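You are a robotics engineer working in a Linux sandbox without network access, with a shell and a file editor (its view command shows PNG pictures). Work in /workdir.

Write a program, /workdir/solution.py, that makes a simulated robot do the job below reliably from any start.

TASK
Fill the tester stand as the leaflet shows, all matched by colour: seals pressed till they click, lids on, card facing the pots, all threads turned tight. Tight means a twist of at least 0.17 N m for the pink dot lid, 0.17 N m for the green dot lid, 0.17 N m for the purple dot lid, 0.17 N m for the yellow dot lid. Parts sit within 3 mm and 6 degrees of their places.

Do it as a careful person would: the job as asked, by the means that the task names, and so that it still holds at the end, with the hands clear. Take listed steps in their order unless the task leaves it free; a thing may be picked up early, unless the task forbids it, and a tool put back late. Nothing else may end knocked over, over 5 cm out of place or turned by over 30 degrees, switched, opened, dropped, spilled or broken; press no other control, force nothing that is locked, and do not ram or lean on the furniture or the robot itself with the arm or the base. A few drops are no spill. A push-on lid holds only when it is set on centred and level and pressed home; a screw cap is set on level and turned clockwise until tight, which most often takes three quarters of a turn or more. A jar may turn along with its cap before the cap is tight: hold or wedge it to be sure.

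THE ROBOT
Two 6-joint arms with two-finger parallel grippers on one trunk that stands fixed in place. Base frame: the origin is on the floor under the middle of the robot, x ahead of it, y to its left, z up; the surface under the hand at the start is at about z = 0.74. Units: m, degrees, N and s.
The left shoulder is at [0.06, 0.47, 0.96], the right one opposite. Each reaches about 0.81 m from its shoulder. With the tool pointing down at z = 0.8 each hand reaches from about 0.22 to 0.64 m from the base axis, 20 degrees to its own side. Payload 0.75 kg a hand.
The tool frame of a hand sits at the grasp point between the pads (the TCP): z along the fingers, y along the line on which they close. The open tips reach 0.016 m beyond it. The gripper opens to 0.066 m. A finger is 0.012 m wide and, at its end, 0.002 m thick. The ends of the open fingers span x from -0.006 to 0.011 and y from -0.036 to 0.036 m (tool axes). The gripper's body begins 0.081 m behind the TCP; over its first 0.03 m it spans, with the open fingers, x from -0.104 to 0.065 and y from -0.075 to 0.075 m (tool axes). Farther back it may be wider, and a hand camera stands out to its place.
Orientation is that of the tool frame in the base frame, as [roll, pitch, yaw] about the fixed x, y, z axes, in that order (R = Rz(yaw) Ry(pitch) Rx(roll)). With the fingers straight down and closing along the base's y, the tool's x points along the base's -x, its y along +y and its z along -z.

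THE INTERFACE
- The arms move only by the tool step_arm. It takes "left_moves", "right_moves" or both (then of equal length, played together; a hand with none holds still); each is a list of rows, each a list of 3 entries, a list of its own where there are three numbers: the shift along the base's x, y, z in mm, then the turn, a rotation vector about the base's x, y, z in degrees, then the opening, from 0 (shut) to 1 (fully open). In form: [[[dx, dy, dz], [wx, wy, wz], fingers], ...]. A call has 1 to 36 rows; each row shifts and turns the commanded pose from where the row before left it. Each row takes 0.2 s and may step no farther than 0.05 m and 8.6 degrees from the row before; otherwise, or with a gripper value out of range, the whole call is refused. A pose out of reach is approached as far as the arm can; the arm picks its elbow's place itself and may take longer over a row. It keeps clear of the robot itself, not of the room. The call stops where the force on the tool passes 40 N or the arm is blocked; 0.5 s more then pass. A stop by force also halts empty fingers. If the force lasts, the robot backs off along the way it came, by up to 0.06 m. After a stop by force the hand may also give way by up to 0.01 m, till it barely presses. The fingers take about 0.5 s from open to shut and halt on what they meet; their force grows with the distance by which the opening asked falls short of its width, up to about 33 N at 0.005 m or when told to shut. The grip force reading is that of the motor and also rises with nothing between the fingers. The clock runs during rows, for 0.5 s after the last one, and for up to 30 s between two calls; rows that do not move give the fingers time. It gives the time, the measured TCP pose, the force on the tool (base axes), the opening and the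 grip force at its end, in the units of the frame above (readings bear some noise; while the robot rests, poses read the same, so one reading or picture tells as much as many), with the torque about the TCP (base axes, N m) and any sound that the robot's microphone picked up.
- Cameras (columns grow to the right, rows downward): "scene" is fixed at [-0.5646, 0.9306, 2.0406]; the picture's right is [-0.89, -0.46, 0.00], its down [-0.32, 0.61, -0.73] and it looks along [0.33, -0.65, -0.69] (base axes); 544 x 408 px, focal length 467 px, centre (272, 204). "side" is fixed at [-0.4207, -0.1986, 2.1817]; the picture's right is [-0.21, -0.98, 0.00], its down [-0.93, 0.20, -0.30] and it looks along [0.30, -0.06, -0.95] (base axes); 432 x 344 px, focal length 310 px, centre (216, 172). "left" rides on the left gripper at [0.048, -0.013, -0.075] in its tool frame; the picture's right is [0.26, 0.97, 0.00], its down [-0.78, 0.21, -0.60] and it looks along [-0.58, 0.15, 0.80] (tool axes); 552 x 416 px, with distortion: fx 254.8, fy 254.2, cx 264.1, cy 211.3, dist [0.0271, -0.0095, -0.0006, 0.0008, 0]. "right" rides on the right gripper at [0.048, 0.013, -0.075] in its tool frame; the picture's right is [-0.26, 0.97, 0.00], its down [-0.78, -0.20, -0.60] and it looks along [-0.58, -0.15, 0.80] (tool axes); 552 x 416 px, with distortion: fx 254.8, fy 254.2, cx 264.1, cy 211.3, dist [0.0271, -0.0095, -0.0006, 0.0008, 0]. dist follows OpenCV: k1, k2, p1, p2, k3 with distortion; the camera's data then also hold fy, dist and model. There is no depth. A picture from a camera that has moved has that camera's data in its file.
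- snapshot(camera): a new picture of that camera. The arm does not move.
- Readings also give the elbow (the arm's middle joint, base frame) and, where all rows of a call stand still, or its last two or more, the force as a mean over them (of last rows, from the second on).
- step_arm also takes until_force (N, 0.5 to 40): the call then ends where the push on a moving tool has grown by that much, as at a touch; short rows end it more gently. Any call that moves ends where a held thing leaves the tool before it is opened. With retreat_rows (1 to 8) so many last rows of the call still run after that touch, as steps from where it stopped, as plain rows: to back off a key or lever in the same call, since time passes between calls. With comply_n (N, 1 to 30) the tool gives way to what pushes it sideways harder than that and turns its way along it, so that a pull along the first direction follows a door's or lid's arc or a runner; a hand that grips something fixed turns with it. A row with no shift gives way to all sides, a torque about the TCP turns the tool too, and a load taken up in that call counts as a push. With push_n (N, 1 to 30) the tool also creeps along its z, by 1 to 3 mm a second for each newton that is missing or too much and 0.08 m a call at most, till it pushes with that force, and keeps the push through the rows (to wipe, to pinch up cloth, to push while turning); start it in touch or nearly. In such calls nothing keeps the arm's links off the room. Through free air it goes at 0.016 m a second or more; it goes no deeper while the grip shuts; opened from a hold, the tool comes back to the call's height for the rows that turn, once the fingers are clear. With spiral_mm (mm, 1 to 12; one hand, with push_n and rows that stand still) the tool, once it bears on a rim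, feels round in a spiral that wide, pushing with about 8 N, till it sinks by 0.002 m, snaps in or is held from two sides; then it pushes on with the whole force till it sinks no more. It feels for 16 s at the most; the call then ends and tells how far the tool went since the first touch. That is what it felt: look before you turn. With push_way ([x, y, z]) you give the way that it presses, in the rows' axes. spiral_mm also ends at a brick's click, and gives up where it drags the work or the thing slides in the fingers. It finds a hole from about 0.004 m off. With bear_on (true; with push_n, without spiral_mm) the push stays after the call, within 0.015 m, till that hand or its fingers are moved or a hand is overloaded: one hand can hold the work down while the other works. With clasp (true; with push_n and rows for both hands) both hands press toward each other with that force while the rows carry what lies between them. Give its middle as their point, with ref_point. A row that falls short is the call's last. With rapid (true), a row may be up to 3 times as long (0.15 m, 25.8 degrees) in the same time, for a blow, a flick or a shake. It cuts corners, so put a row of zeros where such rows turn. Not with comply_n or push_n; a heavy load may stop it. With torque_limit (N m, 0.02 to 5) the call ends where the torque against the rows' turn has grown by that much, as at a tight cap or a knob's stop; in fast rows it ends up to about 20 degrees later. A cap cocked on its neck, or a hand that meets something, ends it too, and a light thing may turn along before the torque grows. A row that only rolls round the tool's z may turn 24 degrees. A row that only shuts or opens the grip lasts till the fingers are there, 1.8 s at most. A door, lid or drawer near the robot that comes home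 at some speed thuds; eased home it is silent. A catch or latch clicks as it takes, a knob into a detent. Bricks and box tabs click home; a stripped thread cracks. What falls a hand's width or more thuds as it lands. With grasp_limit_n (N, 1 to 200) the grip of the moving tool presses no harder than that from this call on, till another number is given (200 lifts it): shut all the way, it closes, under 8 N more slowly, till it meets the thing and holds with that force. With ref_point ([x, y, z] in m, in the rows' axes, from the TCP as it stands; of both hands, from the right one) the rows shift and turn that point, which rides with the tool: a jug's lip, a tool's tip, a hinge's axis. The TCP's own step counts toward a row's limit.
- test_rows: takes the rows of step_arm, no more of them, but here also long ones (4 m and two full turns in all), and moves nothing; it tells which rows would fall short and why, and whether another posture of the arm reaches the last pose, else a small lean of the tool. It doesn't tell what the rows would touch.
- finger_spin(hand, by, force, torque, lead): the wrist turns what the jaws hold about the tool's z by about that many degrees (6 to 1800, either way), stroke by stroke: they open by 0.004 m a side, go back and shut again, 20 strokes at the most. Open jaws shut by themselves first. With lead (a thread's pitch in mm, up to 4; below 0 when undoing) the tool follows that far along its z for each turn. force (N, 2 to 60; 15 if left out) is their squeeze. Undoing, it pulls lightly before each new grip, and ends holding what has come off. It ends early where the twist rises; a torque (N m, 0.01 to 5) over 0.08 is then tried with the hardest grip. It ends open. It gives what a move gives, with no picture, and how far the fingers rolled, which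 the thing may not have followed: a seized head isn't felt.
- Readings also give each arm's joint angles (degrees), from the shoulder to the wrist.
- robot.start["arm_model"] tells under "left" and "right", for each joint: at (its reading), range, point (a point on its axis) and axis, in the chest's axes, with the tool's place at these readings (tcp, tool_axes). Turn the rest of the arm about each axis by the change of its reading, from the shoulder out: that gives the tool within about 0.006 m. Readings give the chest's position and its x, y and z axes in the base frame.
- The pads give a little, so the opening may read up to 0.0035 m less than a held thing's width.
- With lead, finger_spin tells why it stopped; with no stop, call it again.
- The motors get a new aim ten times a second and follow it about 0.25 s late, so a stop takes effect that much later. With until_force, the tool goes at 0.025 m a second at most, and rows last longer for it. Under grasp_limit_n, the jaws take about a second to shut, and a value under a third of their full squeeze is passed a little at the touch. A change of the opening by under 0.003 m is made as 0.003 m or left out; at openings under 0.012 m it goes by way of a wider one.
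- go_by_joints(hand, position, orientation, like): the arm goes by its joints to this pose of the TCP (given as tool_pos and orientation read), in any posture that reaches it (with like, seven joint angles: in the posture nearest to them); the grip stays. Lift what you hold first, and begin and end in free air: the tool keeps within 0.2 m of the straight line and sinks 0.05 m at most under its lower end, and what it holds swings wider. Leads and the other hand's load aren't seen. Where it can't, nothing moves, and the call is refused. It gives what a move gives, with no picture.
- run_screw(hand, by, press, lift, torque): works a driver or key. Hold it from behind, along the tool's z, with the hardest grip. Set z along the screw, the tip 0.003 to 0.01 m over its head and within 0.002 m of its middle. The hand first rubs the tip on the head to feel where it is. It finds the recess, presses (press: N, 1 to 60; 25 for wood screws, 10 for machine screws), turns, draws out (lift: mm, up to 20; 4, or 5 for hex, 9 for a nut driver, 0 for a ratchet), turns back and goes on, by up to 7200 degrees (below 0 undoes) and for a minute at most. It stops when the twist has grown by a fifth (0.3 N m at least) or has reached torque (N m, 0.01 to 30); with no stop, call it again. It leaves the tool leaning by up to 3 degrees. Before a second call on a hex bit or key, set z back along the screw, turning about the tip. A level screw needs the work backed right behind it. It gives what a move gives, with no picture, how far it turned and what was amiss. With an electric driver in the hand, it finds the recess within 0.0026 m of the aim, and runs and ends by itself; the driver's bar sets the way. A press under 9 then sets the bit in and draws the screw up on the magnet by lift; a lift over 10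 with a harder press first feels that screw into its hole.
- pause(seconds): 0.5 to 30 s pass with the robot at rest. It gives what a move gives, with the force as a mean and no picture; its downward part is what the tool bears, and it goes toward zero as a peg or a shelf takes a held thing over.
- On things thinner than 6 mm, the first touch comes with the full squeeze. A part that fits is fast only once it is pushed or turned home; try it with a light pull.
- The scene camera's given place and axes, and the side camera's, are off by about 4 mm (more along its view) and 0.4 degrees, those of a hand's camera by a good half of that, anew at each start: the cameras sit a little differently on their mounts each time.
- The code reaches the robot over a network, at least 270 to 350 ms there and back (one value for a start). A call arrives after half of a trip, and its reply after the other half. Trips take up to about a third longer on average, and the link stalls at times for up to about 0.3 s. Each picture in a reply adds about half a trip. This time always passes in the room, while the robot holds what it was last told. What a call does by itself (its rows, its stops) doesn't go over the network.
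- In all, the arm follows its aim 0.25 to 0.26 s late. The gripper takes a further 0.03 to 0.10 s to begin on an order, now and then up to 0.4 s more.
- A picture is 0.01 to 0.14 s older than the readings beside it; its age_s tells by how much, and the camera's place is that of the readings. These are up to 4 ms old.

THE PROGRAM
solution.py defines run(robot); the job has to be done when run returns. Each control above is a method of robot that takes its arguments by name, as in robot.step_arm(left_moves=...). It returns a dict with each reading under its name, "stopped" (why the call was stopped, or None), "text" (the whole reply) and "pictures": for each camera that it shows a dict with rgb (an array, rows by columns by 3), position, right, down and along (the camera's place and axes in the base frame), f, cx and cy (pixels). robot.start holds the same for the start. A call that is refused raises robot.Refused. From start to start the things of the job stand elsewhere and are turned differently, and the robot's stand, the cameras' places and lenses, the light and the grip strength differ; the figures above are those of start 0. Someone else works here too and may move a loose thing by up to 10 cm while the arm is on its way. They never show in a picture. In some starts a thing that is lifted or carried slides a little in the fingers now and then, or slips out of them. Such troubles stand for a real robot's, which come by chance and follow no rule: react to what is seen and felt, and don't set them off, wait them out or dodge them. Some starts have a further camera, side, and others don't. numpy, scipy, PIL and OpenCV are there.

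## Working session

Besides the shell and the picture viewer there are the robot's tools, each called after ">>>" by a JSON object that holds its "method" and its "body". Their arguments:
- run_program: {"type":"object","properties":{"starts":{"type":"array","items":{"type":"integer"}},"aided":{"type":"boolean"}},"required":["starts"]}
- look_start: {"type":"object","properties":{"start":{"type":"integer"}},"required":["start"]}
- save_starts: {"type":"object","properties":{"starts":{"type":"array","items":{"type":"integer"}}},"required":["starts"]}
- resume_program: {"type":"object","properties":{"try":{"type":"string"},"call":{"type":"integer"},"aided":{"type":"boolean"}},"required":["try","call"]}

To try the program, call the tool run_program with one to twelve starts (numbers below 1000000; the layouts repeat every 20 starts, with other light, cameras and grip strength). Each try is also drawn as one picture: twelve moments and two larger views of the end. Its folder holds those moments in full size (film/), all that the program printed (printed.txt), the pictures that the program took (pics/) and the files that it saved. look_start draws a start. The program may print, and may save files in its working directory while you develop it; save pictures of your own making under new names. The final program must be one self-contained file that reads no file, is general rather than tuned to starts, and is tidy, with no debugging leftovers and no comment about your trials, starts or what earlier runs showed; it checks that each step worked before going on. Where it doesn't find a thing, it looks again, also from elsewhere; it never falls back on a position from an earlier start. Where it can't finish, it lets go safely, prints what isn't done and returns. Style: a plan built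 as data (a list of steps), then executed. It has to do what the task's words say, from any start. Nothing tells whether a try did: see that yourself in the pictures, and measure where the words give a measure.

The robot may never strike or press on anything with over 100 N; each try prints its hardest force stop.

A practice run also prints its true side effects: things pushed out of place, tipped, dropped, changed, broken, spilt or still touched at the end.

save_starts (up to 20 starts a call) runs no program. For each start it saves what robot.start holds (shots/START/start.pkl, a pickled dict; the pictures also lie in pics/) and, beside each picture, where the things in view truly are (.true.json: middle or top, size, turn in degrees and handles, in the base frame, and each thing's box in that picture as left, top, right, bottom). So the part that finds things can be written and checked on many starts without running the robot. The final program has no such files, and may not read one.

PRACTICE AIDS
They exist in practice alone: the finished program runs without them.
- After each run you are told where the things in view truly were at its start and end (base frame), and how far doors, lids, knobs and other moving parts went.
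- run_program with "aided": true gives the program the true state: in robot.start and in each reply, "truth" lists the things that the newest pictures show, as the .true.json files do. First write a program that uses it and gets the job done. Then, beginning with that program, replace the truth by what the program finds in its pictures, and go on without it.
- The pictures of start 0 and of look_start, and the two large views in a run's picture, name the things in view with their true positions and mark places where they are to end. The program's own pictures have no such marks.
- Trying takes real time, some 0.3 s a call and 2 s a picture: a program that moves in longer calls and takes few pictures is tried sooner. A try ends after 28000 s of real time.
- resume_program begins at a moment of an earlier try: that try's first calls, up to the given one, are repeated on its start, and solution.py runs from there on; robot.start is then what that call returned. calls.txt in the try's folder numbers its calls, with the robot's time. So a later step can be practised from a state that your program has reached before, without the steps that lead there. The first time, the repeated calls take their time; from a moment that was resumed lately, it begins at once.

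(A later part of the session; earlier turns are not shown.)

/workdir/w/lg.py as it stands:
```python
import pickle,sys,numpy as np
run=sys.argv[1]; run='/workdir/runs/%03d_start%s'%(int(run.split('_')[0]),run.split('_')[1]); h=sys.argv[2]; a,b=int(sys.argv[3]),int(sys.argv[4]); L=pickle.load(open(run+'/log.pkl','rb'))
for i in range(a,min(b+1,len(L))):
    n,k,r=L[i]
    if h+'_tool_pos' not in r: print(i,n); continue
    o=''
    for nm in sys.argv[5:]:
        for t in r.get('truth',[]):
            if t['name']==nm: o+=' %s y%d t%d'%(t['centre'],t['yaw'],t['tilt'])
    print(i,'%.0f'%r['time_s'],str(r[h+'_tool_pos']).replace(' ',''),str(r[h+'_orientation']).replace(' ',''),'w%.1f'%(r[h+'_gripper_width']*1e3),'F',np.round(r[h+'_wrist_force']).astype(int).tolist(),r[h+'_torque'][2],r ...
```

View /workdir/w/a.png

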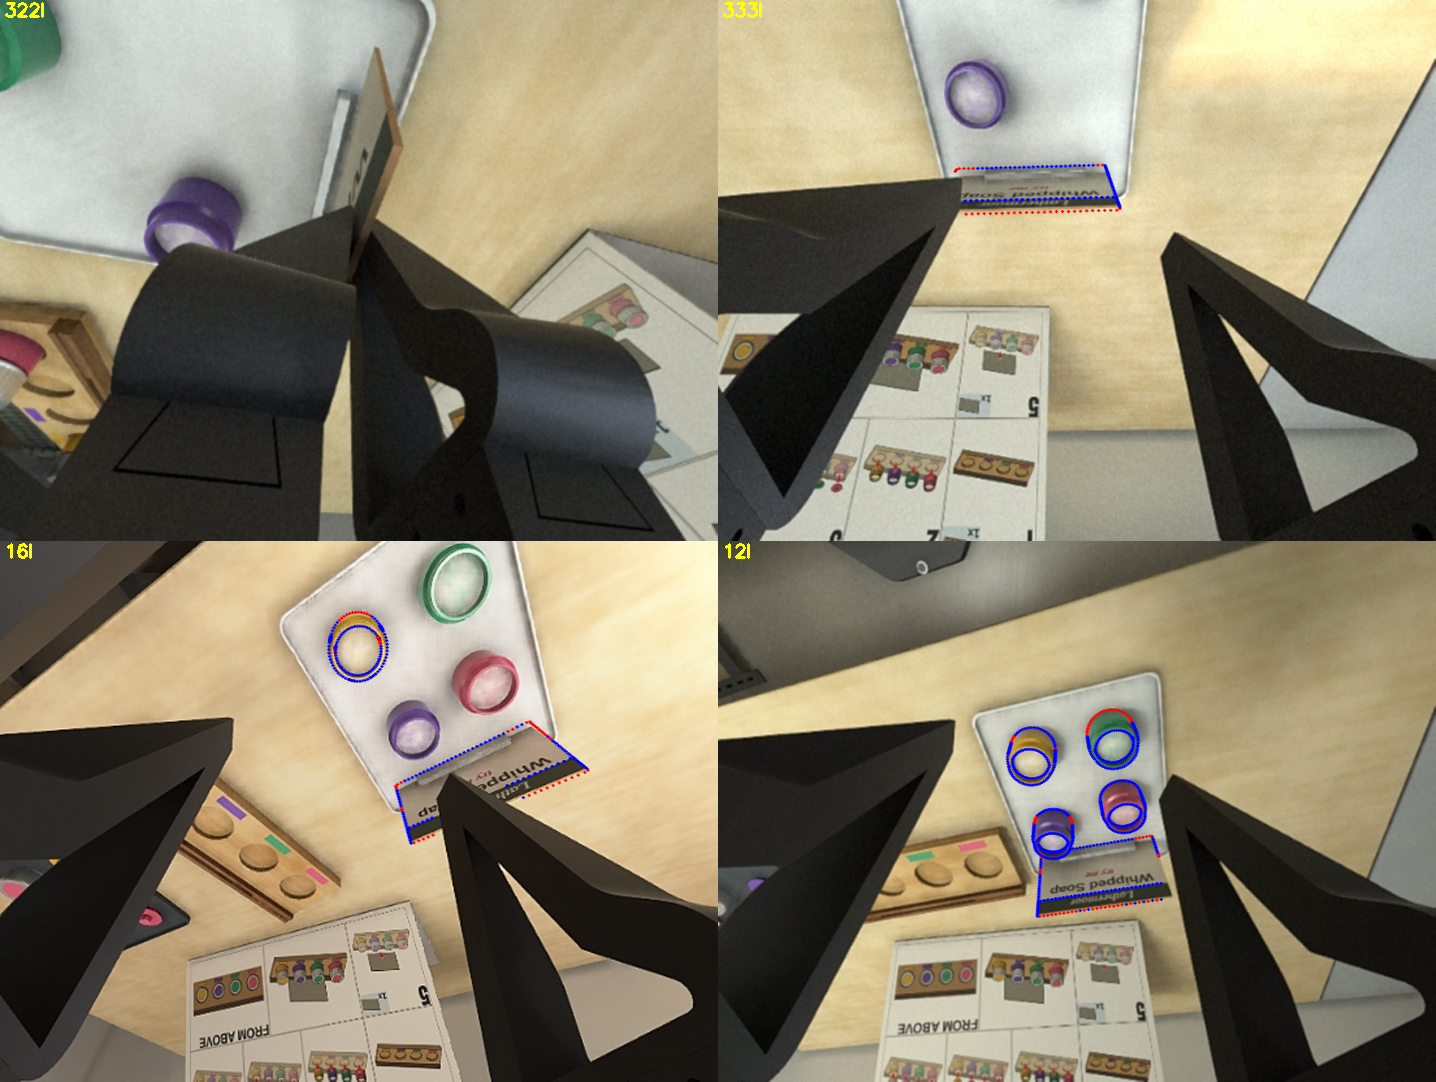

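```bash
cd /workdir/w; python lg.py 18_10 left 198 230 'pink dot lid' 'pink pot' | cut -c1-200 | grep -v snapshot; python lg.py 18_1 left 213 245 'pink dot lid' 'pink pot' | cut -c1-200| grep -v snapshot | awk 'NR%1==0' | sed 's/\[0\.[0-9]*, [-0-9.]*, /[/g'
```

```text
199 312 [0.2417,0.1373,0.8482] [179.1,0.2,-85.7] w60.8 F [-2, 3, 0] -0.1    [0.239, 0.138, 0.8] y143 t0 [0.239, 0.138, 0.773] y-71 t0
200 314 [0.2376,0.1372,0.8234] [178.9,-0.8,-87.3] w60.8 F [1, -1, 2] 0.05    [0.239, 0.138, 0.8] y143 t0 [0.239, 0.138, 0.773] y-71 t0
201 315 [0.2367,0.137,0.8115] [178.7,-0.9,-87.2] w60.8 F [1, 0, 2] 0.03    [0.239, 0.138, 0.8] y143 t0 [0.239, 0.138, 0.773] y-71 t0
202 316 [0.2367,0.1363,0.8108] [178.9,-1.0,-87.0] w60.8 F [2, -1, 0] -0.02    [0.239, 0.138, 0.8] y143 t0 [0.239, 0.138, 0.773] y-71 t0
203 318 [0.2359,0.1362,0.8107] [178.7,-1.0,-86.9] w48.4 F [1, -1, 2] 0.0    [0.237, 0.138, 0.8] y143 t0 [0.237, 0.138, 0.773] y-71 t0
204 319 [0.2359,0.1361,0.8105] [178.7,-1.1,-86.9] w48.4 F [2, -2, 11] -0.03    [0.237, 0.138, 0.8] y143 t0 [0.237, 0.138, 0.773] y-71 t0
205 323 [0.2361,0.1365,0.8086] [178.3,0.1,-34.5] w48.4 F [0, -1, 4] 0.07    [0.238, 0.138, 0.798] y-165 t0 [0.237, 0.138, 0.773] y-127 t0
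206 324 [0.2364,0.136,0.8086] [178.3,0.0,-34.9] w48.4 F [2, -2, 2] -0.03    [0.238, 0.138, 0.798] y-165 t0 [0.238, 0.138, 0.773] y-127 t0
207 326 [0.2359,0.136,0.8086] [178.2,0.1,-34.8] w61.4 F [0, 0, 0] -0.03    [0.238, 0.138, 0.798] y-165 t0 [0.238, 0.138, 0.773] y-127 t0
208 330 [0.2347,0.1362,0.8078] [178.8,-1.4,-85.2] w61.4 F [1, 0, 0] -0.09    [0.238, 0.138, 0.798] y-165 t0 [0.238, 0.138, 0.773] y-127 t0
209 332 [0.2365,0.136,0.8076] [179.4,-1.5,-87.0] w61.4 F [0, -1, 0] 0.09    [0.238, 0.138, 0.798] y-165 t0 [0.238, 0.138, 0.773] y-127 t0
210 333 [0.2368,0.1364,0.8076] [179.7,-1.3,-87.5] w48.2 F [1, 1, 2] 0.0    [0.238, 0.138, 0.798] y-165 t0 [0.238, 0.138, 0.773] y-127 t0
211 335 [0.2367,0.1365,0.8074] [179.7,-1.3,-87.7] w48.2 F [0, -1, 10] 0.04    [0.238, 0.138, 0.798] y-165 t0 [0.238, 0.138, 0.773] y-127 t0
212 339 [0.2352,0.1365,0.8054] [178.9,-0.6,-35.8] w48.2 F [0, -1, 6] 0.04    [0.237, 0.138, 0.796] y-113 t0 [0.237, 0.138, 0.773] y-174 t0
213 340 [0.2351,0.1365,0.8054] [179.0,-0.7,-36.3] w48.2 F [1, -1, 2] -0.07    [0.237, 0.138, 0.796] y-114 t0 [0.237, 0.138, 0.773] y-175 t0
214 342 [0.2346,0.1364,0.8052] [179.0,-0.6,-36.1] w61.2 F [-1, 3, 1] -0.01    [0.237, 0.138, 0.796] y-114 t0 [0.237, 0.138, 0.773] y-175 t0
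215 343 [0.2364,0.1342,0.8437] [178.8,-1.2,-36.0] w61.2 F [1, 0, -3] -0.01    [0.237, 0.138, 0.796] y-114 t0 [0.237, 0.138, 0.773] y-175 t0
216 346 [0.2362,0.1335,0.8444] [-179.5,1.7,118.0] w61.2 F [0, -1, -3] -0.01    [0.237, 0.138, 0.796] y-114 t0 [0.237, 0.138, 0.773] y-175 t0
217 349 [0.24,0.1364,0.8634] [-179.1,-1.0,-178.7] w36.2 F [0, -1, -4] -0.05    [0.237, 0.138, 0.796] y-114 t0 [0.237, 0.138, 0.773] y-175 t0
219 351 [0.2364,0.1372,0.8389] [-179.2,0.1,-178.8] w36.2 F [0, 1, 2] -0.06    [0.237, 0.138, 0.796] y-114 t0 [0.237, 0.138, 0.773] y-175 t0
220 353 [0.2378,0.1371,0.8266] [-179.0,0.5,-178.6] w36.2 F [-1, -1, 3] -0.05    [0.237, 0.138, 0.796] y-114 t0 [0.237, 0.138, 0.773] y-175 t0
221 354 [0.2385,0.1364,0.8257] [-178.8,0.6,-178.6] w36.2 F [1, -2, 2] -0.09    [0.237, 0.138, 0.796] y-114 t0 [0.237, 0.138, 0.773] y-175 t0
222 355 [0.2381,0.1369,0.8247] [-178.8,0.4,-178.6] w36.2 F [0, 0, 12] 0.03    [0.237, 0.138, 0.796] y-114 t0 [0.237, 0.138, 0.773] y-175 t0
223 357 [0.2381,0.1371,0.8242] [-178.8,0.4,-178.7] w36.2 F [1, -5, 33] 0.04    [0.237, 0.138, 0.796] y-114 t0 [0.237, 0.138, 0.773] y-175 t0
224 359 [0.2381,0.1359,0.8238] [-178.9,0.5,156.9] w36.2 F [-2, 1, 33] 0.26    [0.237, 0.138, 0.795] y-138 t0 [0.237, 0.138, 0.773] y179 t0
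225 360 [0.2381,0.1359,0.8238] [-179.0,0.5,156.6] w36.2 F [-1, -1, 32] 0.11    [0.237, 0.138, 0.795] y-139 t0 [0.237, 0.138, 0.773] y179 t0
226 362 [0.2378,0.1347,0.8238] [-179.0,0.3,132.2] w36.2 F [-3, 2, 32] 0.28    [0.237, 0.138, 0.795] y-163 t0 [0.237, 0.138, 0.773] y155 t0
227 363 [0.238,0.1347,0.8237] [-179.1,0.3,131.8] w36.2 F [0, -3, 35] 0.02    [0.237, 0.138, 0.795] y-163 t0 [0.237, 0.138, 0.773] y155 t0
228 365 [0.2368,0.1337,0.8239] [-179.2,0.2,107.3] w36.2 F [-3, 3, 33] 0.34    [0.237, 0.138, 0.795] y172 t0 [0.237, 0.138, 0.773] y131 t0
229 367 [0.2369,0.1333,0.8245] [-179.2,0.0,106.8] w36.4 F [-1, 3, 1] -0.02    [0.237, 0.138, 0.796] y172 t0 [0.237, 0.138, 0.773] y130 t0
230 368 [0.2364,0.1334,0.8396] [-179.2,0.0,106.9] w36.2 F [0, 0, -3] -0.02    [0.237, 0.138, 0.796] y172 t0 [0.237, 0.138, 0.773] y130 t0
214 349 [0.2728,0.1095,0.8443] [-177.0,1.5,-88.9] w61.1 F [1, -2, 1] -0.05    [0.8] y179 t0 [0.773] y-11 t0
215 350 [0.2733,0.1105,0.8186] [-177.0,1.1,-88.3] w61.1 F [0, -1, 2] -0.07    [0.8] y179 t0 [0.773] y-11 t0
216 352 [0.2757,0.1118,0.8065] [-176.9,1.0,-87.4] w61.1 F [0, -1, 3] -0.07    [0.8] y179 t0 [0.773] y-11 t0
217 353 [0.2745,0.1118,0.8057] [-177.2,0.9,-87.9] w61.1 F [0, 0, 1] 0.05    [0.8] y179 t0 [0.773] y-11 t0
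218 355 [0.2746,0.1125,0.8055] [-177.5,0.9,-88.0] w48.6 F [0, -1, 3] 0.04    [0.8] y179 t0 [0.773] y-11 t0
219 356 [0.2747,0.1126,0.8055] [-177.6,0.9,-87.8] w48.6 F [1, -1, 8] -0.02    [0.8] y179 t0 [0.773] y-11 t0
220 360 [0.273,0.1127,0.8036] [-178.1,-1.2,-36.5] w48.6 F [1, -2, 4] 0.07    [0.798] y-130 t1 [0.773] y-16 t1
221 362 [0.273,0.1127,0.8036] [-178.1,-1.1,-36.8] w48.6 F [1, 1, 0] -0.05    [0.798] y-130 t1 [0.773] y-16 t1
222 363 [0.2724,0.1132,0.8035] [-178.1,-0.9,-36.7] w61.6 F [2, -2, 0] 0.08    [0.798] y-130 t0 [0.773] y-16 t0
223 368 [0.2714,0.1144,0.8029] [-178.3,1.2,-87.0] w61.6 F [1, -1, 1] -0.07    [0.798] y-130 t0 [0.773] y-16 t0
224 369 [0.2735,0.1125,0.8027] [-177.7,0.6,-87.9] w61.6 F [0, -1, 1] 0.1    [0.798] y-130 t0 [0.773] y-16 t0
225 371 [0.2737,0.1124,0.8026] [-177.7,0.5,-87.9] w48.6 F [0, 0, 1] 0.05    [0.798] y-130 t0 [0.773] y-16 t0
226 372 [0.2739,0.1123,0.8024] [-177.7,0.4,-87.9] w48.6 F [1, -3, 12] -0.01    [0.797] y-130 t0 [0.773] y-16 t0
227 376 [0.2732,0.1127,0.8012] [-178.3,-1.6,-36.5] w48.6 F [0, -1, 5] 0.12    [0.796] y-79 t1 [0.773] y-113 t1
228 378 [0.2732,0.1126,0.8012] [-178.3,-1.7,-36.9] w48.6 F [0, -1, 5] -0.01    [0.796] y-79 t1 [0.773] y-114 t1
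229 379 [0.2735,0.1123,0.8011] [-178.3,-1.8,-36.8] w61.6 F [1, -2, 0] -0.03    [0.796] y-79 t0 [0.773] y-113 t0
230 381 [0.2726,0.1114,0.8358] [-178.6,-1.9,-36.8] w61.6 F [0, 0, -4] 0.05    [0.796] y-79 t0 [0.773] y-113 t0
231 384 [0.2733,0.1117,0.8375] [177.8,0.9,117.8] w61.6 F [-1, 2, -2] -0.05    [0.796] y-79 t0 [0.773] y-113 t0
232 386 [0.2791,0.1103,0.8595] [178.1,3.0,175.3] w36.6 F [-1, 0, -3] -0.11    [0.796] y-79 t0 [0.773] y-113 t0
234 389 [0.2782,0.1126,0.8342] [178.3,3.1,176.2] w36.6 F [1, -1, 1] -0.04    [0.796] y-79 t0 [0.773] y-113 t0
235 390 [0.2791,0.1111,0.8238] [178.4,3.1,176.1] w36.6 F [2, -1, 3] 0.02    [0.796] y-79 t0 [0.773] y-113 t0
236 391 [0.2778,0.1126,0.8225] [178.1,2.9,176.0] w36.6 F [3, -3, 0] 0.02    [0.796] y-79 t0 [0.773] y-113 t0
237 392 [0.2775,0.1129,0.8212] [178.3,2.8,175.8] w36.9 F [0, 1, 14] 0.1    [0.796] y-79 t0 [0.773] y-114 t0
238 394 [0.2775,0.1134,0.8209] [178.7,2.1,176.6] w36.9 F [6, -4, 37] -0.02    [0.796] y-78 t1 [0.773] y-113 t1
239 396 [0.2736,0.114,0.8212] [179.5,1.4,153.0] w36.4 F [4, -6, 33] 0.35    [0.796] y-91 t2 [0.773] y-116 t2
240 397 [0.2731,0.1143,0.8212] [179.5,1.3,152.6] w36.5 F [4, -3, 31] 0.05    [0.796] y-91 t2 [0.773] y-116 t2
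241 399 [0.269,0.1164,0.8212] [179.7,0.6,128.5] w36.2 F [0, 0, 35] 0.39    [0.796] y-98 t2 [0.773] y-117 t2
242 401 [0.2687,0.1174,0.8212] [179.6,0.5,127.9] w36.4 F [3, -2, 33] 0.04    [0.796] y-98 t3 [0.774] y-118 t3
243 403 [0.2641,0.1211,0.8211] [179.8,-0.2,103.3] w36.0 F [0, 2, 35] 0.42    [0.796] y-101 t1 [0.773] y-120 t1
244 404 [0.2636,0.1207,0.8218] [179.8,0.1,102.9] w36.4 F [1, -1, 2] -0.04    [0.796] y-101 t1 [0.773] y-120 t1
245 405 [0.2636,0.1209,0.8356] [179.7,-0.2,102.7] w36.6 F [0, 0, -3] 0.01    [0.796] y-101 t0 [0.773] y-120 t0
```

```bash
cd /workdir/runs; for r in 012 013 014 015 016; do echo "== $r"; cat ${r}_start10/printed.txt | cut -c1-190 | tail -32; done | head -120
```

```text
== 012
/workdir/runs/012_start10 True
1 tcp [0.3202 0.0166 0.826 ] q6 -138 F [ 0.  0. -2.] 0.04 w 0.0494 lid [0.317, 0.017, 0.817] y-74 t1| pot [0.317, 0.018, 0.773] y-168 t0|
2 tcp [0.321  0.02   0.8237] q6 -138 F [0. 1. 2.] 0.03 w 0.0494 lid [0.319, 0.021, 0.814] y-74 t1| pot [0.317, 0.018, 0.773] y-168 t0|
3 tcp [0.3213 0.0188 0.8179] q6 -138 F [-1. -1.  1.] 0.04 w 0.0494 lid [0.319, 0.019, 0.809] y-74 t0| pot [0.317, 0.018, 0.773] y-168 t0|
4 tcp [0.3218 0.0199 0.817 ] q6 -138 F [-2. -2.  6.] 0.06 w 0.0494 lid [0.319, 0.02, 0.808] y-74 t0| pot [0.318, 0.019, 0.773] y-168 t0|
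6 tcp [0.322  0.0201 0.8156] q6 -138 F [3. 3. 6.] 0.02 w 0.0494 lid [0.32, 0.021, 0.806] y-74 t5| pot [0.317, 0.019, 0.773] y-168 t0|
7 tcp [0.3208 0.0195 0.8125] q6 -108 F [-1. -3.  4.] 0.03 w 0.0494 lid [0.319, 0.02, 0.804] y-103 t10| pot [0.316, 0.02, 0.773] y-177 t0|
8 tcp [0.3208 0.0189 0.8119] q6 -79 F [ 1. -1.  6.] 0.12 w 0.0494 lid [0.319, 0.019, 0.803] y-132 t8| pot [0.317, 0.02, 0.773] y-179 t0|
9 tcp [0.3194 0.019  0.8103] q6 -49 F [ 0. -1.  6.] 0.06 w 0.0494 lid [0.317, 0.02, 0.801] y-162 t3| pot [0.317, 0.02, 0.773] y-180 t0|
10 tcp [0.319  0.019  0.8088] q6 -20 F [2. 0. 7.] 0.11 w 0.0494 lid [0.317, 0.02, 0.8] y169 t0| pot [0.317, 0.02, 0.773] y176 t0|
11 tcp [0.3189 0.0191 0.8085] q6 10 F [2. 2. 9.] 0.1 w 0.0494 lid [0.317, 0.02, 0.8] y139 t0| pot [0.317, 0.02, 0.773] y175 t0|
12 tcp [0.3188 0.0192 0.8083] q6 40 F [ 1. -0.  8.] 0.08 w 0.0494 lid [0.317, 0.02, 0.799] y110 t0| pot [0.317, 0.02, 0.773] y175 t0|
13 tcp [0.319  0.0193 0.8082] q6 69 F [2. 1. 8.] 0.09 w 0.0494 lid [0.317, 0.02, 0.799] y80 t0| pot [0.317, 0.02, 0.773] y174 t0|
14 tcp [0.319  0.0195 0.8077] q6 99 F [ 1.  0. 14.] 0.11 w 0.0494 lid [0.317, 0.02, 0.799] y51 t0| pot [0.317, 0.02, 0.773] y174 t0|
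15 tcp [0.3191 0.0195 0.8073] q6 129 F [ 1. -0. 13.] 0.09 w 0.0494 lid [0.317, 0.02, 0.799] y21 t0| pot [0.317, 0.02, 0.773] y174 t0|
16 tcp [0.3193 0.0196 0.8069] q6 158 F [ 0. -2. 13.] 0.09 w 0.0494 lid [0.317, 0.02, 0.798] y-9 t0| pot [0.317, 0.02, 0.773] y173 t0|
[ 62.1619  50.4337  58.6255  -0.8131  71.4545 158.4   ] [ 0.0012 -0.2792 -0.2064  0.0088 -0.1544 -0.0465] [ 1.  1.  1.  1. -1.  1.] (array([0.3158, 0.0138, 0.7975]), array([[ 0.1109,  0.9938
       [ 0.9933, -0.111 , -0.0308],
       [-0.0312, -0.0017, -0.9995]]))
== 013
3 tcp [0.3196 0.0202 0.807 ] q6 159 F [2. 3. 0.] 0.04 w 0.066 lid [0.317, 0.02, 0.799] y-9 t0| pot [0.317, 0.02, 0.773] y173 t0|
4 tcp [0.3189 0.0197 0.8047] q6 -141 F [-2. -3. -0.] -0.04 w 0.066 lid [0.317, 0.02, 0.799] y-9 t0| pot [0.317, 0.02, 0.773] y173 t0|
5 tcp [0.3188 0.0196 0.805 ] q6 -141 F [-2. -3.  0.] 0.06 w 0.0484 lid [0.317, 0.02, 0.799] y-9 t1| pot [0.317, 0.02, 0.773] y173 t1|
6 tcp [0.3193 0.0193 0.8043] q6 -142 F [-1. -5. 14.] -0.07 w 0.0484 lid [0.317, 0.02, 0.798] y-9 t0| pot [0.317, 0.02, 0.773] y174 t0|
7 tcp [0.3193 0.0188 0.8042] q6 -122 F [ 0. -0. 14.] 0.13 w 0.0484 lid [0.317, 0.02, 0.798] y-28 t0| pot [0.317, 0.02, 0.773] y173 t0|
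8 tcp [0.3191 0.0186 0.8039] q6 -102 F [ 0.  1. 14.] 0.05 w 0.0484 lid [0.317, 0.02, 0.798] y-49 t0| pot [0.317, 0.02, 0.773] y173 t0|
9 tcp [0.3189 0.0187 0.8035] q6 -82 F [-1. -3. 14.] 0.1 w 0.0484 lid [0.317, 0.02, 0.798] y-68 t0| pot [0.317, 0.02, 0.773] y172 t0|
10 tcp [0.3188 0.0187 0.8033] q6 -62 F [ 2.  2. 15.] 0.08 w 0.0484 lid [0.317, 0.02, 0.798] y-88 t0| pot [0.317, 0.02, 0.773] y172 t0|
11 tcp [0.3187 0.0187 0.803 ] q6 -42 F [ 1.  1. 13.] 0.12 w 0.0484 lid [0.317, 0.02, 0.798] y-108 t0| pot [0.317, 0.02, 0.773] y172 t0|
12 tcp [0.3189 0.0187 0.8026] q6 -22 F [ 2.  1. 13.] 0.11 w 0.0484 lid [0.317, 0.02, 0.797] y-128 t0| pot [0.317, 0.02, 0.773] y171 t0|
13 tcp [0.3188 0.0187 0.8023] q6 -2 F [-1. -4. 14.] 0.08 w 0.0484 lid [0.317, 0.02, 0.797] y-147 t0| pot [0.317, 0.02, 0.773] y171 t0|
14 tcp [0.3186 0.0187 0.8019] q6 18 F [ 2.  3. 15.] 0.11 w 0.0484 lid [0.317, 0.02, 0.797] y-167 t0| pot [0.317, 0.02, 0.773] y170 t0|
15 tcp [0.3184 0.0185 0.8018] q6 37 F [-1. -3. 13.] 0.11 w 0.0484 lid [0.317, 0.019, 0.797] y173 t1| pot [0.317, 0.02, 0.773] y170 t1|
16 tcp [0.3182 0.0186 0.8013] q6 57 F [ 1.  1. 14.] 0.07 w 0.0484 lid [0.317, 0.019, 0.797] y153 t0| pot [0.317, 0.019, 0.773] y170 t0|
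17 tcp [0.318  0.0185 0.8009] q6 77 F [ 2.  2. 14.] 0.14 w 0.0484 lid [0.316, 0.019, 0.797] y133 t0| pot [0.316, 0.019, 0.773] y169 t0|
18 tcp [0.3176 0.0183 0.8005] q6 97 F [-1. -3. 13.] 0.09 w 0.0484 lid [0.316, 0.019, 0.796] y113 t0| pot [0.316, 0.019, 0.773] y169 t0|
19 tcp [0.3177 0.0184 0.8001] q6 117 F [ 3.  3. 13.] 0.07 w 0.0484 lid [0.316, 0.019, 0.796] y93 t0| pot [0.316, 0.019, 0.773] y168 t0|
20 tcp [0.3178 0.0185 0.7998] q6 137 F [ 1.  1. 12.] 0.11 w 0.0484 lid [0.316, 0.019, 0.796] y73 t0| pot [0.316, 0.019, 0.773] y168 t0|
22 tcp [0.3171 0.0188 0.7998] q6 137 F [0. 0. 0.] 0.0 w 0.066 lid [0.316, 0.019, 0.796] y73 t0| pot [0.316, 0.019, 0.773] y168 t0|
{'name': 'yellow dot lid', 'centre': [0.316, 0.019, 0.796], 'size': [0.051, 0.049, 0.024], 'yaw': 73.0, 'tilt': 0, 'foot_top_z': [0.784, 0.809]}
== 014
8 tcp [0.3192 0.0198 0.8098] q6 -138 F [ 3.  6. 12.] 0.06 w 0.0488 lid[0.317,0.02,0.796]y72t0|pot[0.317,0.02,0.773]y167t0|
9 tcp [0.3192 0.0199 0.8097] q6 -122 F [-1. -3. 10.] 0.09 w 0.0488 lid[0.317,0.02,0.796]y57t0|pot[0.317,0.02,0.773]y167t0|
10 tcp [0.3191 0.0197 0.8096] q6 -107 F [-2. -4.  9.] 0.04 w 0.0488 lid[0.317,0.02,0.796]y42t0|pot[0.317,0.02,0.773]y166t0|
11 tcp [0.319  0.0196 0.8094] q6 -92 F [-3. -6.  9.] 0.07 w 0.0488 lid[0.317,0.02,0.796]y27t0|pot[0.317,0.02,0.773]y165t0|
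12 tcp [0.3187 0.0195 0.8091] q6 -77 F [-2. -5. 10.] 0.13 w 0.0488 lid[0.316,0.02,0.796]y11t0|pot[0.316,0.02,0.773]y157t0|
F 18
13 tcp [0.3187 0.0192 0.8074] q6 -62 F [ 0. -1. 16.] 0.12 w 0.0488 lid[0.316,0.02,0.796]y-5t0|pot[0.316,0.02,0.773]y143t0|
F 26
14 tcp [0.318  0.0176 0.7993] q6 -46 F [ 1. -0. 19.] 0.1 w 0.0484 lid[0.316,0.019,0.796]y-24t0|pot[0.316,0.019,0.773]y128t0|
F 34
15 tcp [0.318  0.0159 0.7897] q6 -31 F [ 1. -0. 23.] 0.07 w 0.0474 lid[0.316,0.018,0.796]y-40t0|pot[0.316,0.018,0.773]y113t0|
F 42
16 tcp [0.3178 0.0168 0.7862] q6 -16 F [ 1.  1. 34.] 0.13 w 0.0474 lid[0.316,0.019,0.796]y-53t0|pot[0.316,0.019,0.773]y100t0|
F 50
18 tcp [0.3175 0.0165 0.7857] q6 -15 F [-0. -0. -0.] -0.03 w 0.066 lid[0.316,0.019,0.796]y-53t0|pot[0.316,0.019,0.773]y100t0|
{'name': 'yellow dot lid', 'centre': [0.316, 0.019, 0.796], 'size': [0.051, 0.049, 0.024], 'yaw': -53.0, 'tilt': 0, 'foot_top_z': [0.784, 0.808]}
== 015
pre z 0.8055 q6 -99 F [-0. -4.  4.] 0.07 w 0.0492 rel -119.0 153.0
(5, 0.03, True) z 0.8053 q6 -75 F [-1. -4.  6.] 0.1 w 0.0492 rel -142.0 152.0
  >> 12 stopped in row 3 (right hand): the torque grew by the amount asked; the commanded pose is now the measured one
(14, 0.06, False) z 0.8048 q6 -66 F [2. 5. 3.] -0.08 w 0.0492 rel -149.0 150.0
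(14, 0.1, True) z 0.8050 q6 -43 F [4. 5. 5.] 0.12 w 0.0492 rel -148.0 126.0
top z 0.8292 q6 -139 F [ -6. -10.   0.] 0.03 w 0.033 rel -149.0 127.0
  >> 22 stopped in row 3 (right hand): the torque grew by the amount asked; the commanded pose is now the measured one
(25, 0.1, False) z 0.8251 q6 -137 F [3. 4. 2.] -0.1 w 0.0328 rel -149.0 128.0
(25, 0.14, True) z 0.8247 q6 -112 F [ 2.  2. 19.] 0.14 w 0.033 rel -150.0 122.0
  >> 26 stopped in row 3 (right hand): the torque grew by the amount asked; the commanded pose is now the measured one
(40, 0.14, False) z 0.8246 q6 -101 F [-0. -0.  3.] -0.05 w 0.033 rel -157.0 120.0
  >> 28 stopped in row 3 (right hand): the torque grew by the amount asked; the commanded pose is now the measured one
(40, 0.18, False) z 0.8245 q6 -97 F [-1.  1.  2.] -0.07 w 0.0328 rel -162.0 119.0
  >> 30 stopped in row 3 (right hand): the torque grew by the amount asked; the commanded pose is now the measured one
(40, 0.22, False) z 0.8248 q6 -88 F [1. 2. 3.] -0.06 w 0.0328 rel -164.0 111.0
(40, 0.28, True) z 0.8252 q6 -63 F [ 7.  9. 30.] 0.4 w 0.0324 rel -170.0 107.0
0.0 [ 0.411  -0.0203  0.7885] [1.48 1.95 1.34]
[ 0.4155 -0.0425  0.8017] [ 7.83 10.16 -2.44] [-0.02  0.05 -0.08] stand [0.427, 0.031, 0.754] y-169 t0|
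[ 0.4201 -0.0656  0.814 ] [ 7.07  9.14 -2.17] [-0.02  0.05 -0.04] stand [0.427, 0.031, 0.754] y-169 t0|
[ 0.4242 -0.0888  0.8272] [ 6.54  7.38 -1.65] [ 0.    0.03 -0.06] stand [0.427, 0.031, 0.754] y-169 t0|
[ 0.4288 -0.0871  0.8496] [-0.38 -0.11 -3.16] [ 0.06 -0.05 -0.08] stand [0.427, 0.031, 0.754] y-169 t0|
[ 0.4309 -0.0883  0.8569] [-6.81 -7.21 -0.06] [ 0.07 -0.03 -0.01] stand [0.427, 0.031, 0.754] y-169 t0|
== 016
pre z 0.8044 q6 -99 F [1. 1. 7.] 0.1 rel -134.0 167.0 [0.316 0.019]
8 z 0.8041 q6 -87 F [1. 0. 8.] 0.11 rel -144.0 165.0 [0.316 0.019]
8 z 0.8040 q6 -76 F [0. 1. 7.] 0.11 rel -146.0 156.0 [0.316 0.019]
8 z 0.8040 q6 -64 F [-2. -5.  8.] 0.17 rel -148.0 146.0 [0.316 0.019]
   decay [0.12, 0.07]
13 z 0.8033 q6 -53 F [-2. -4. 14.] 0.14 rel -149.0 135.0 [0.316 0.019]
13 z 0.8032 q6 -41 F [ 3.  5. 15.] 0.19 rel -148.0 123.0 [0.316 0.02 ]
   decay [0.03, 0.07]
17 z 0.8019 q6 -30 F [ 3.  2. 17.] 0.22 rel -151.0 112.0 [0.316 0.02 ]
17 z 0.8018 q6 -18 F [ 2.  3. 20.] 0.23 rel -151.0 101.0 [0.316 0.02 ]
   decay [0.07, 0.06]
top z 0.8243 q6 -138 F [-3. -7.  4.] 0.03 rel -151.0 101.0 [0.316 0.02 ]
20 z 0.8243 q6 -127 F [-0. -2. 21.] 0.26 rel -153.0 91.0 [0.316 0.02 ]
20 z 0.8245 q6 -115 F [-2. -4. 21.] 0.24 rel -155.0 82.0 [0.316 0.02 ]
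   decay [0.1, 0.06]
28 z 0.8241 q6 -104 F [-5. -8. 25.] 0.31 rel -157.0 72.0 [0.316 0.02 ]
28 z 0.8244 q6 -92 F [-4. -6. 27.] 0.28 rel -159.0 63.0 [0.316 0.02 ]
28 z 0.8243 q6 -81 F [-4. -8. 27.] 0.29 rel -160.0 54.0 [0.316 0.02 ]
   decay [0.11, 0.07]
36 z 0.8242 q6 -70 F [-5. -7. 32.] 0.3 rel -161.0 52.0 [0.316 0.02 ]
36 z 0.8241 q6 -59 F [ -6. -10.  32.] 0.3 rel -163.0 44.0 [0.316 0.02 ]
36 z 0.8242 q6 -48 F [-4. -9. 31.] 0.3 rel -163.0 40.0 [0.316 0.02 ]
36 z 0.8242 q6 -37 F [-4. -8. 31.] 0.3 rel -163.0 30.0 [0.316 0.02 ]
   decay [0.1, 0.01]
free z 0.8247 q6 -36 F [-4. -7.  1.] 0.0 rel -163.0 29.0 [0.316 0.02 ]
0.0166 [ 0.4057 -0.0216  0.7762] [-5.42 -7.72  5.51]
[ 0.4018 -0.0404  0.7764] [ 6.88 11.21 -2.62] [-0.15 -0.12  0.03] stand [0.423, 0.015, 0.754] y-168 t0|
[ 0.3981 -0.0585  0.7764] [ 5.89 10.45 -2.49] [-0.19  0.07 -0.08] stand [0.418, -0.003, 0.754] y-168 t0|
[ 0.3946 -0.0763  0.7763] [ 5.46 10.15 -1.86] [-0.16  0.05 -0.07] stand [0.415, -0.02, 0.754] y-167 t0|
[ 0.3942 -0.0781  0.7771] [-0.12  0.12 -5.88] [-0.06 -0.08  0.  ] stand [0.414, -0.022, 0.754] y-167 t0|
[ 0.3932 -0.0792  0.7801] [ 3.98  5.52 -8.29] [-0.18 -0.05 -0.05] stand [0.413, -0.023, 0.757] y-167 t1|
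```

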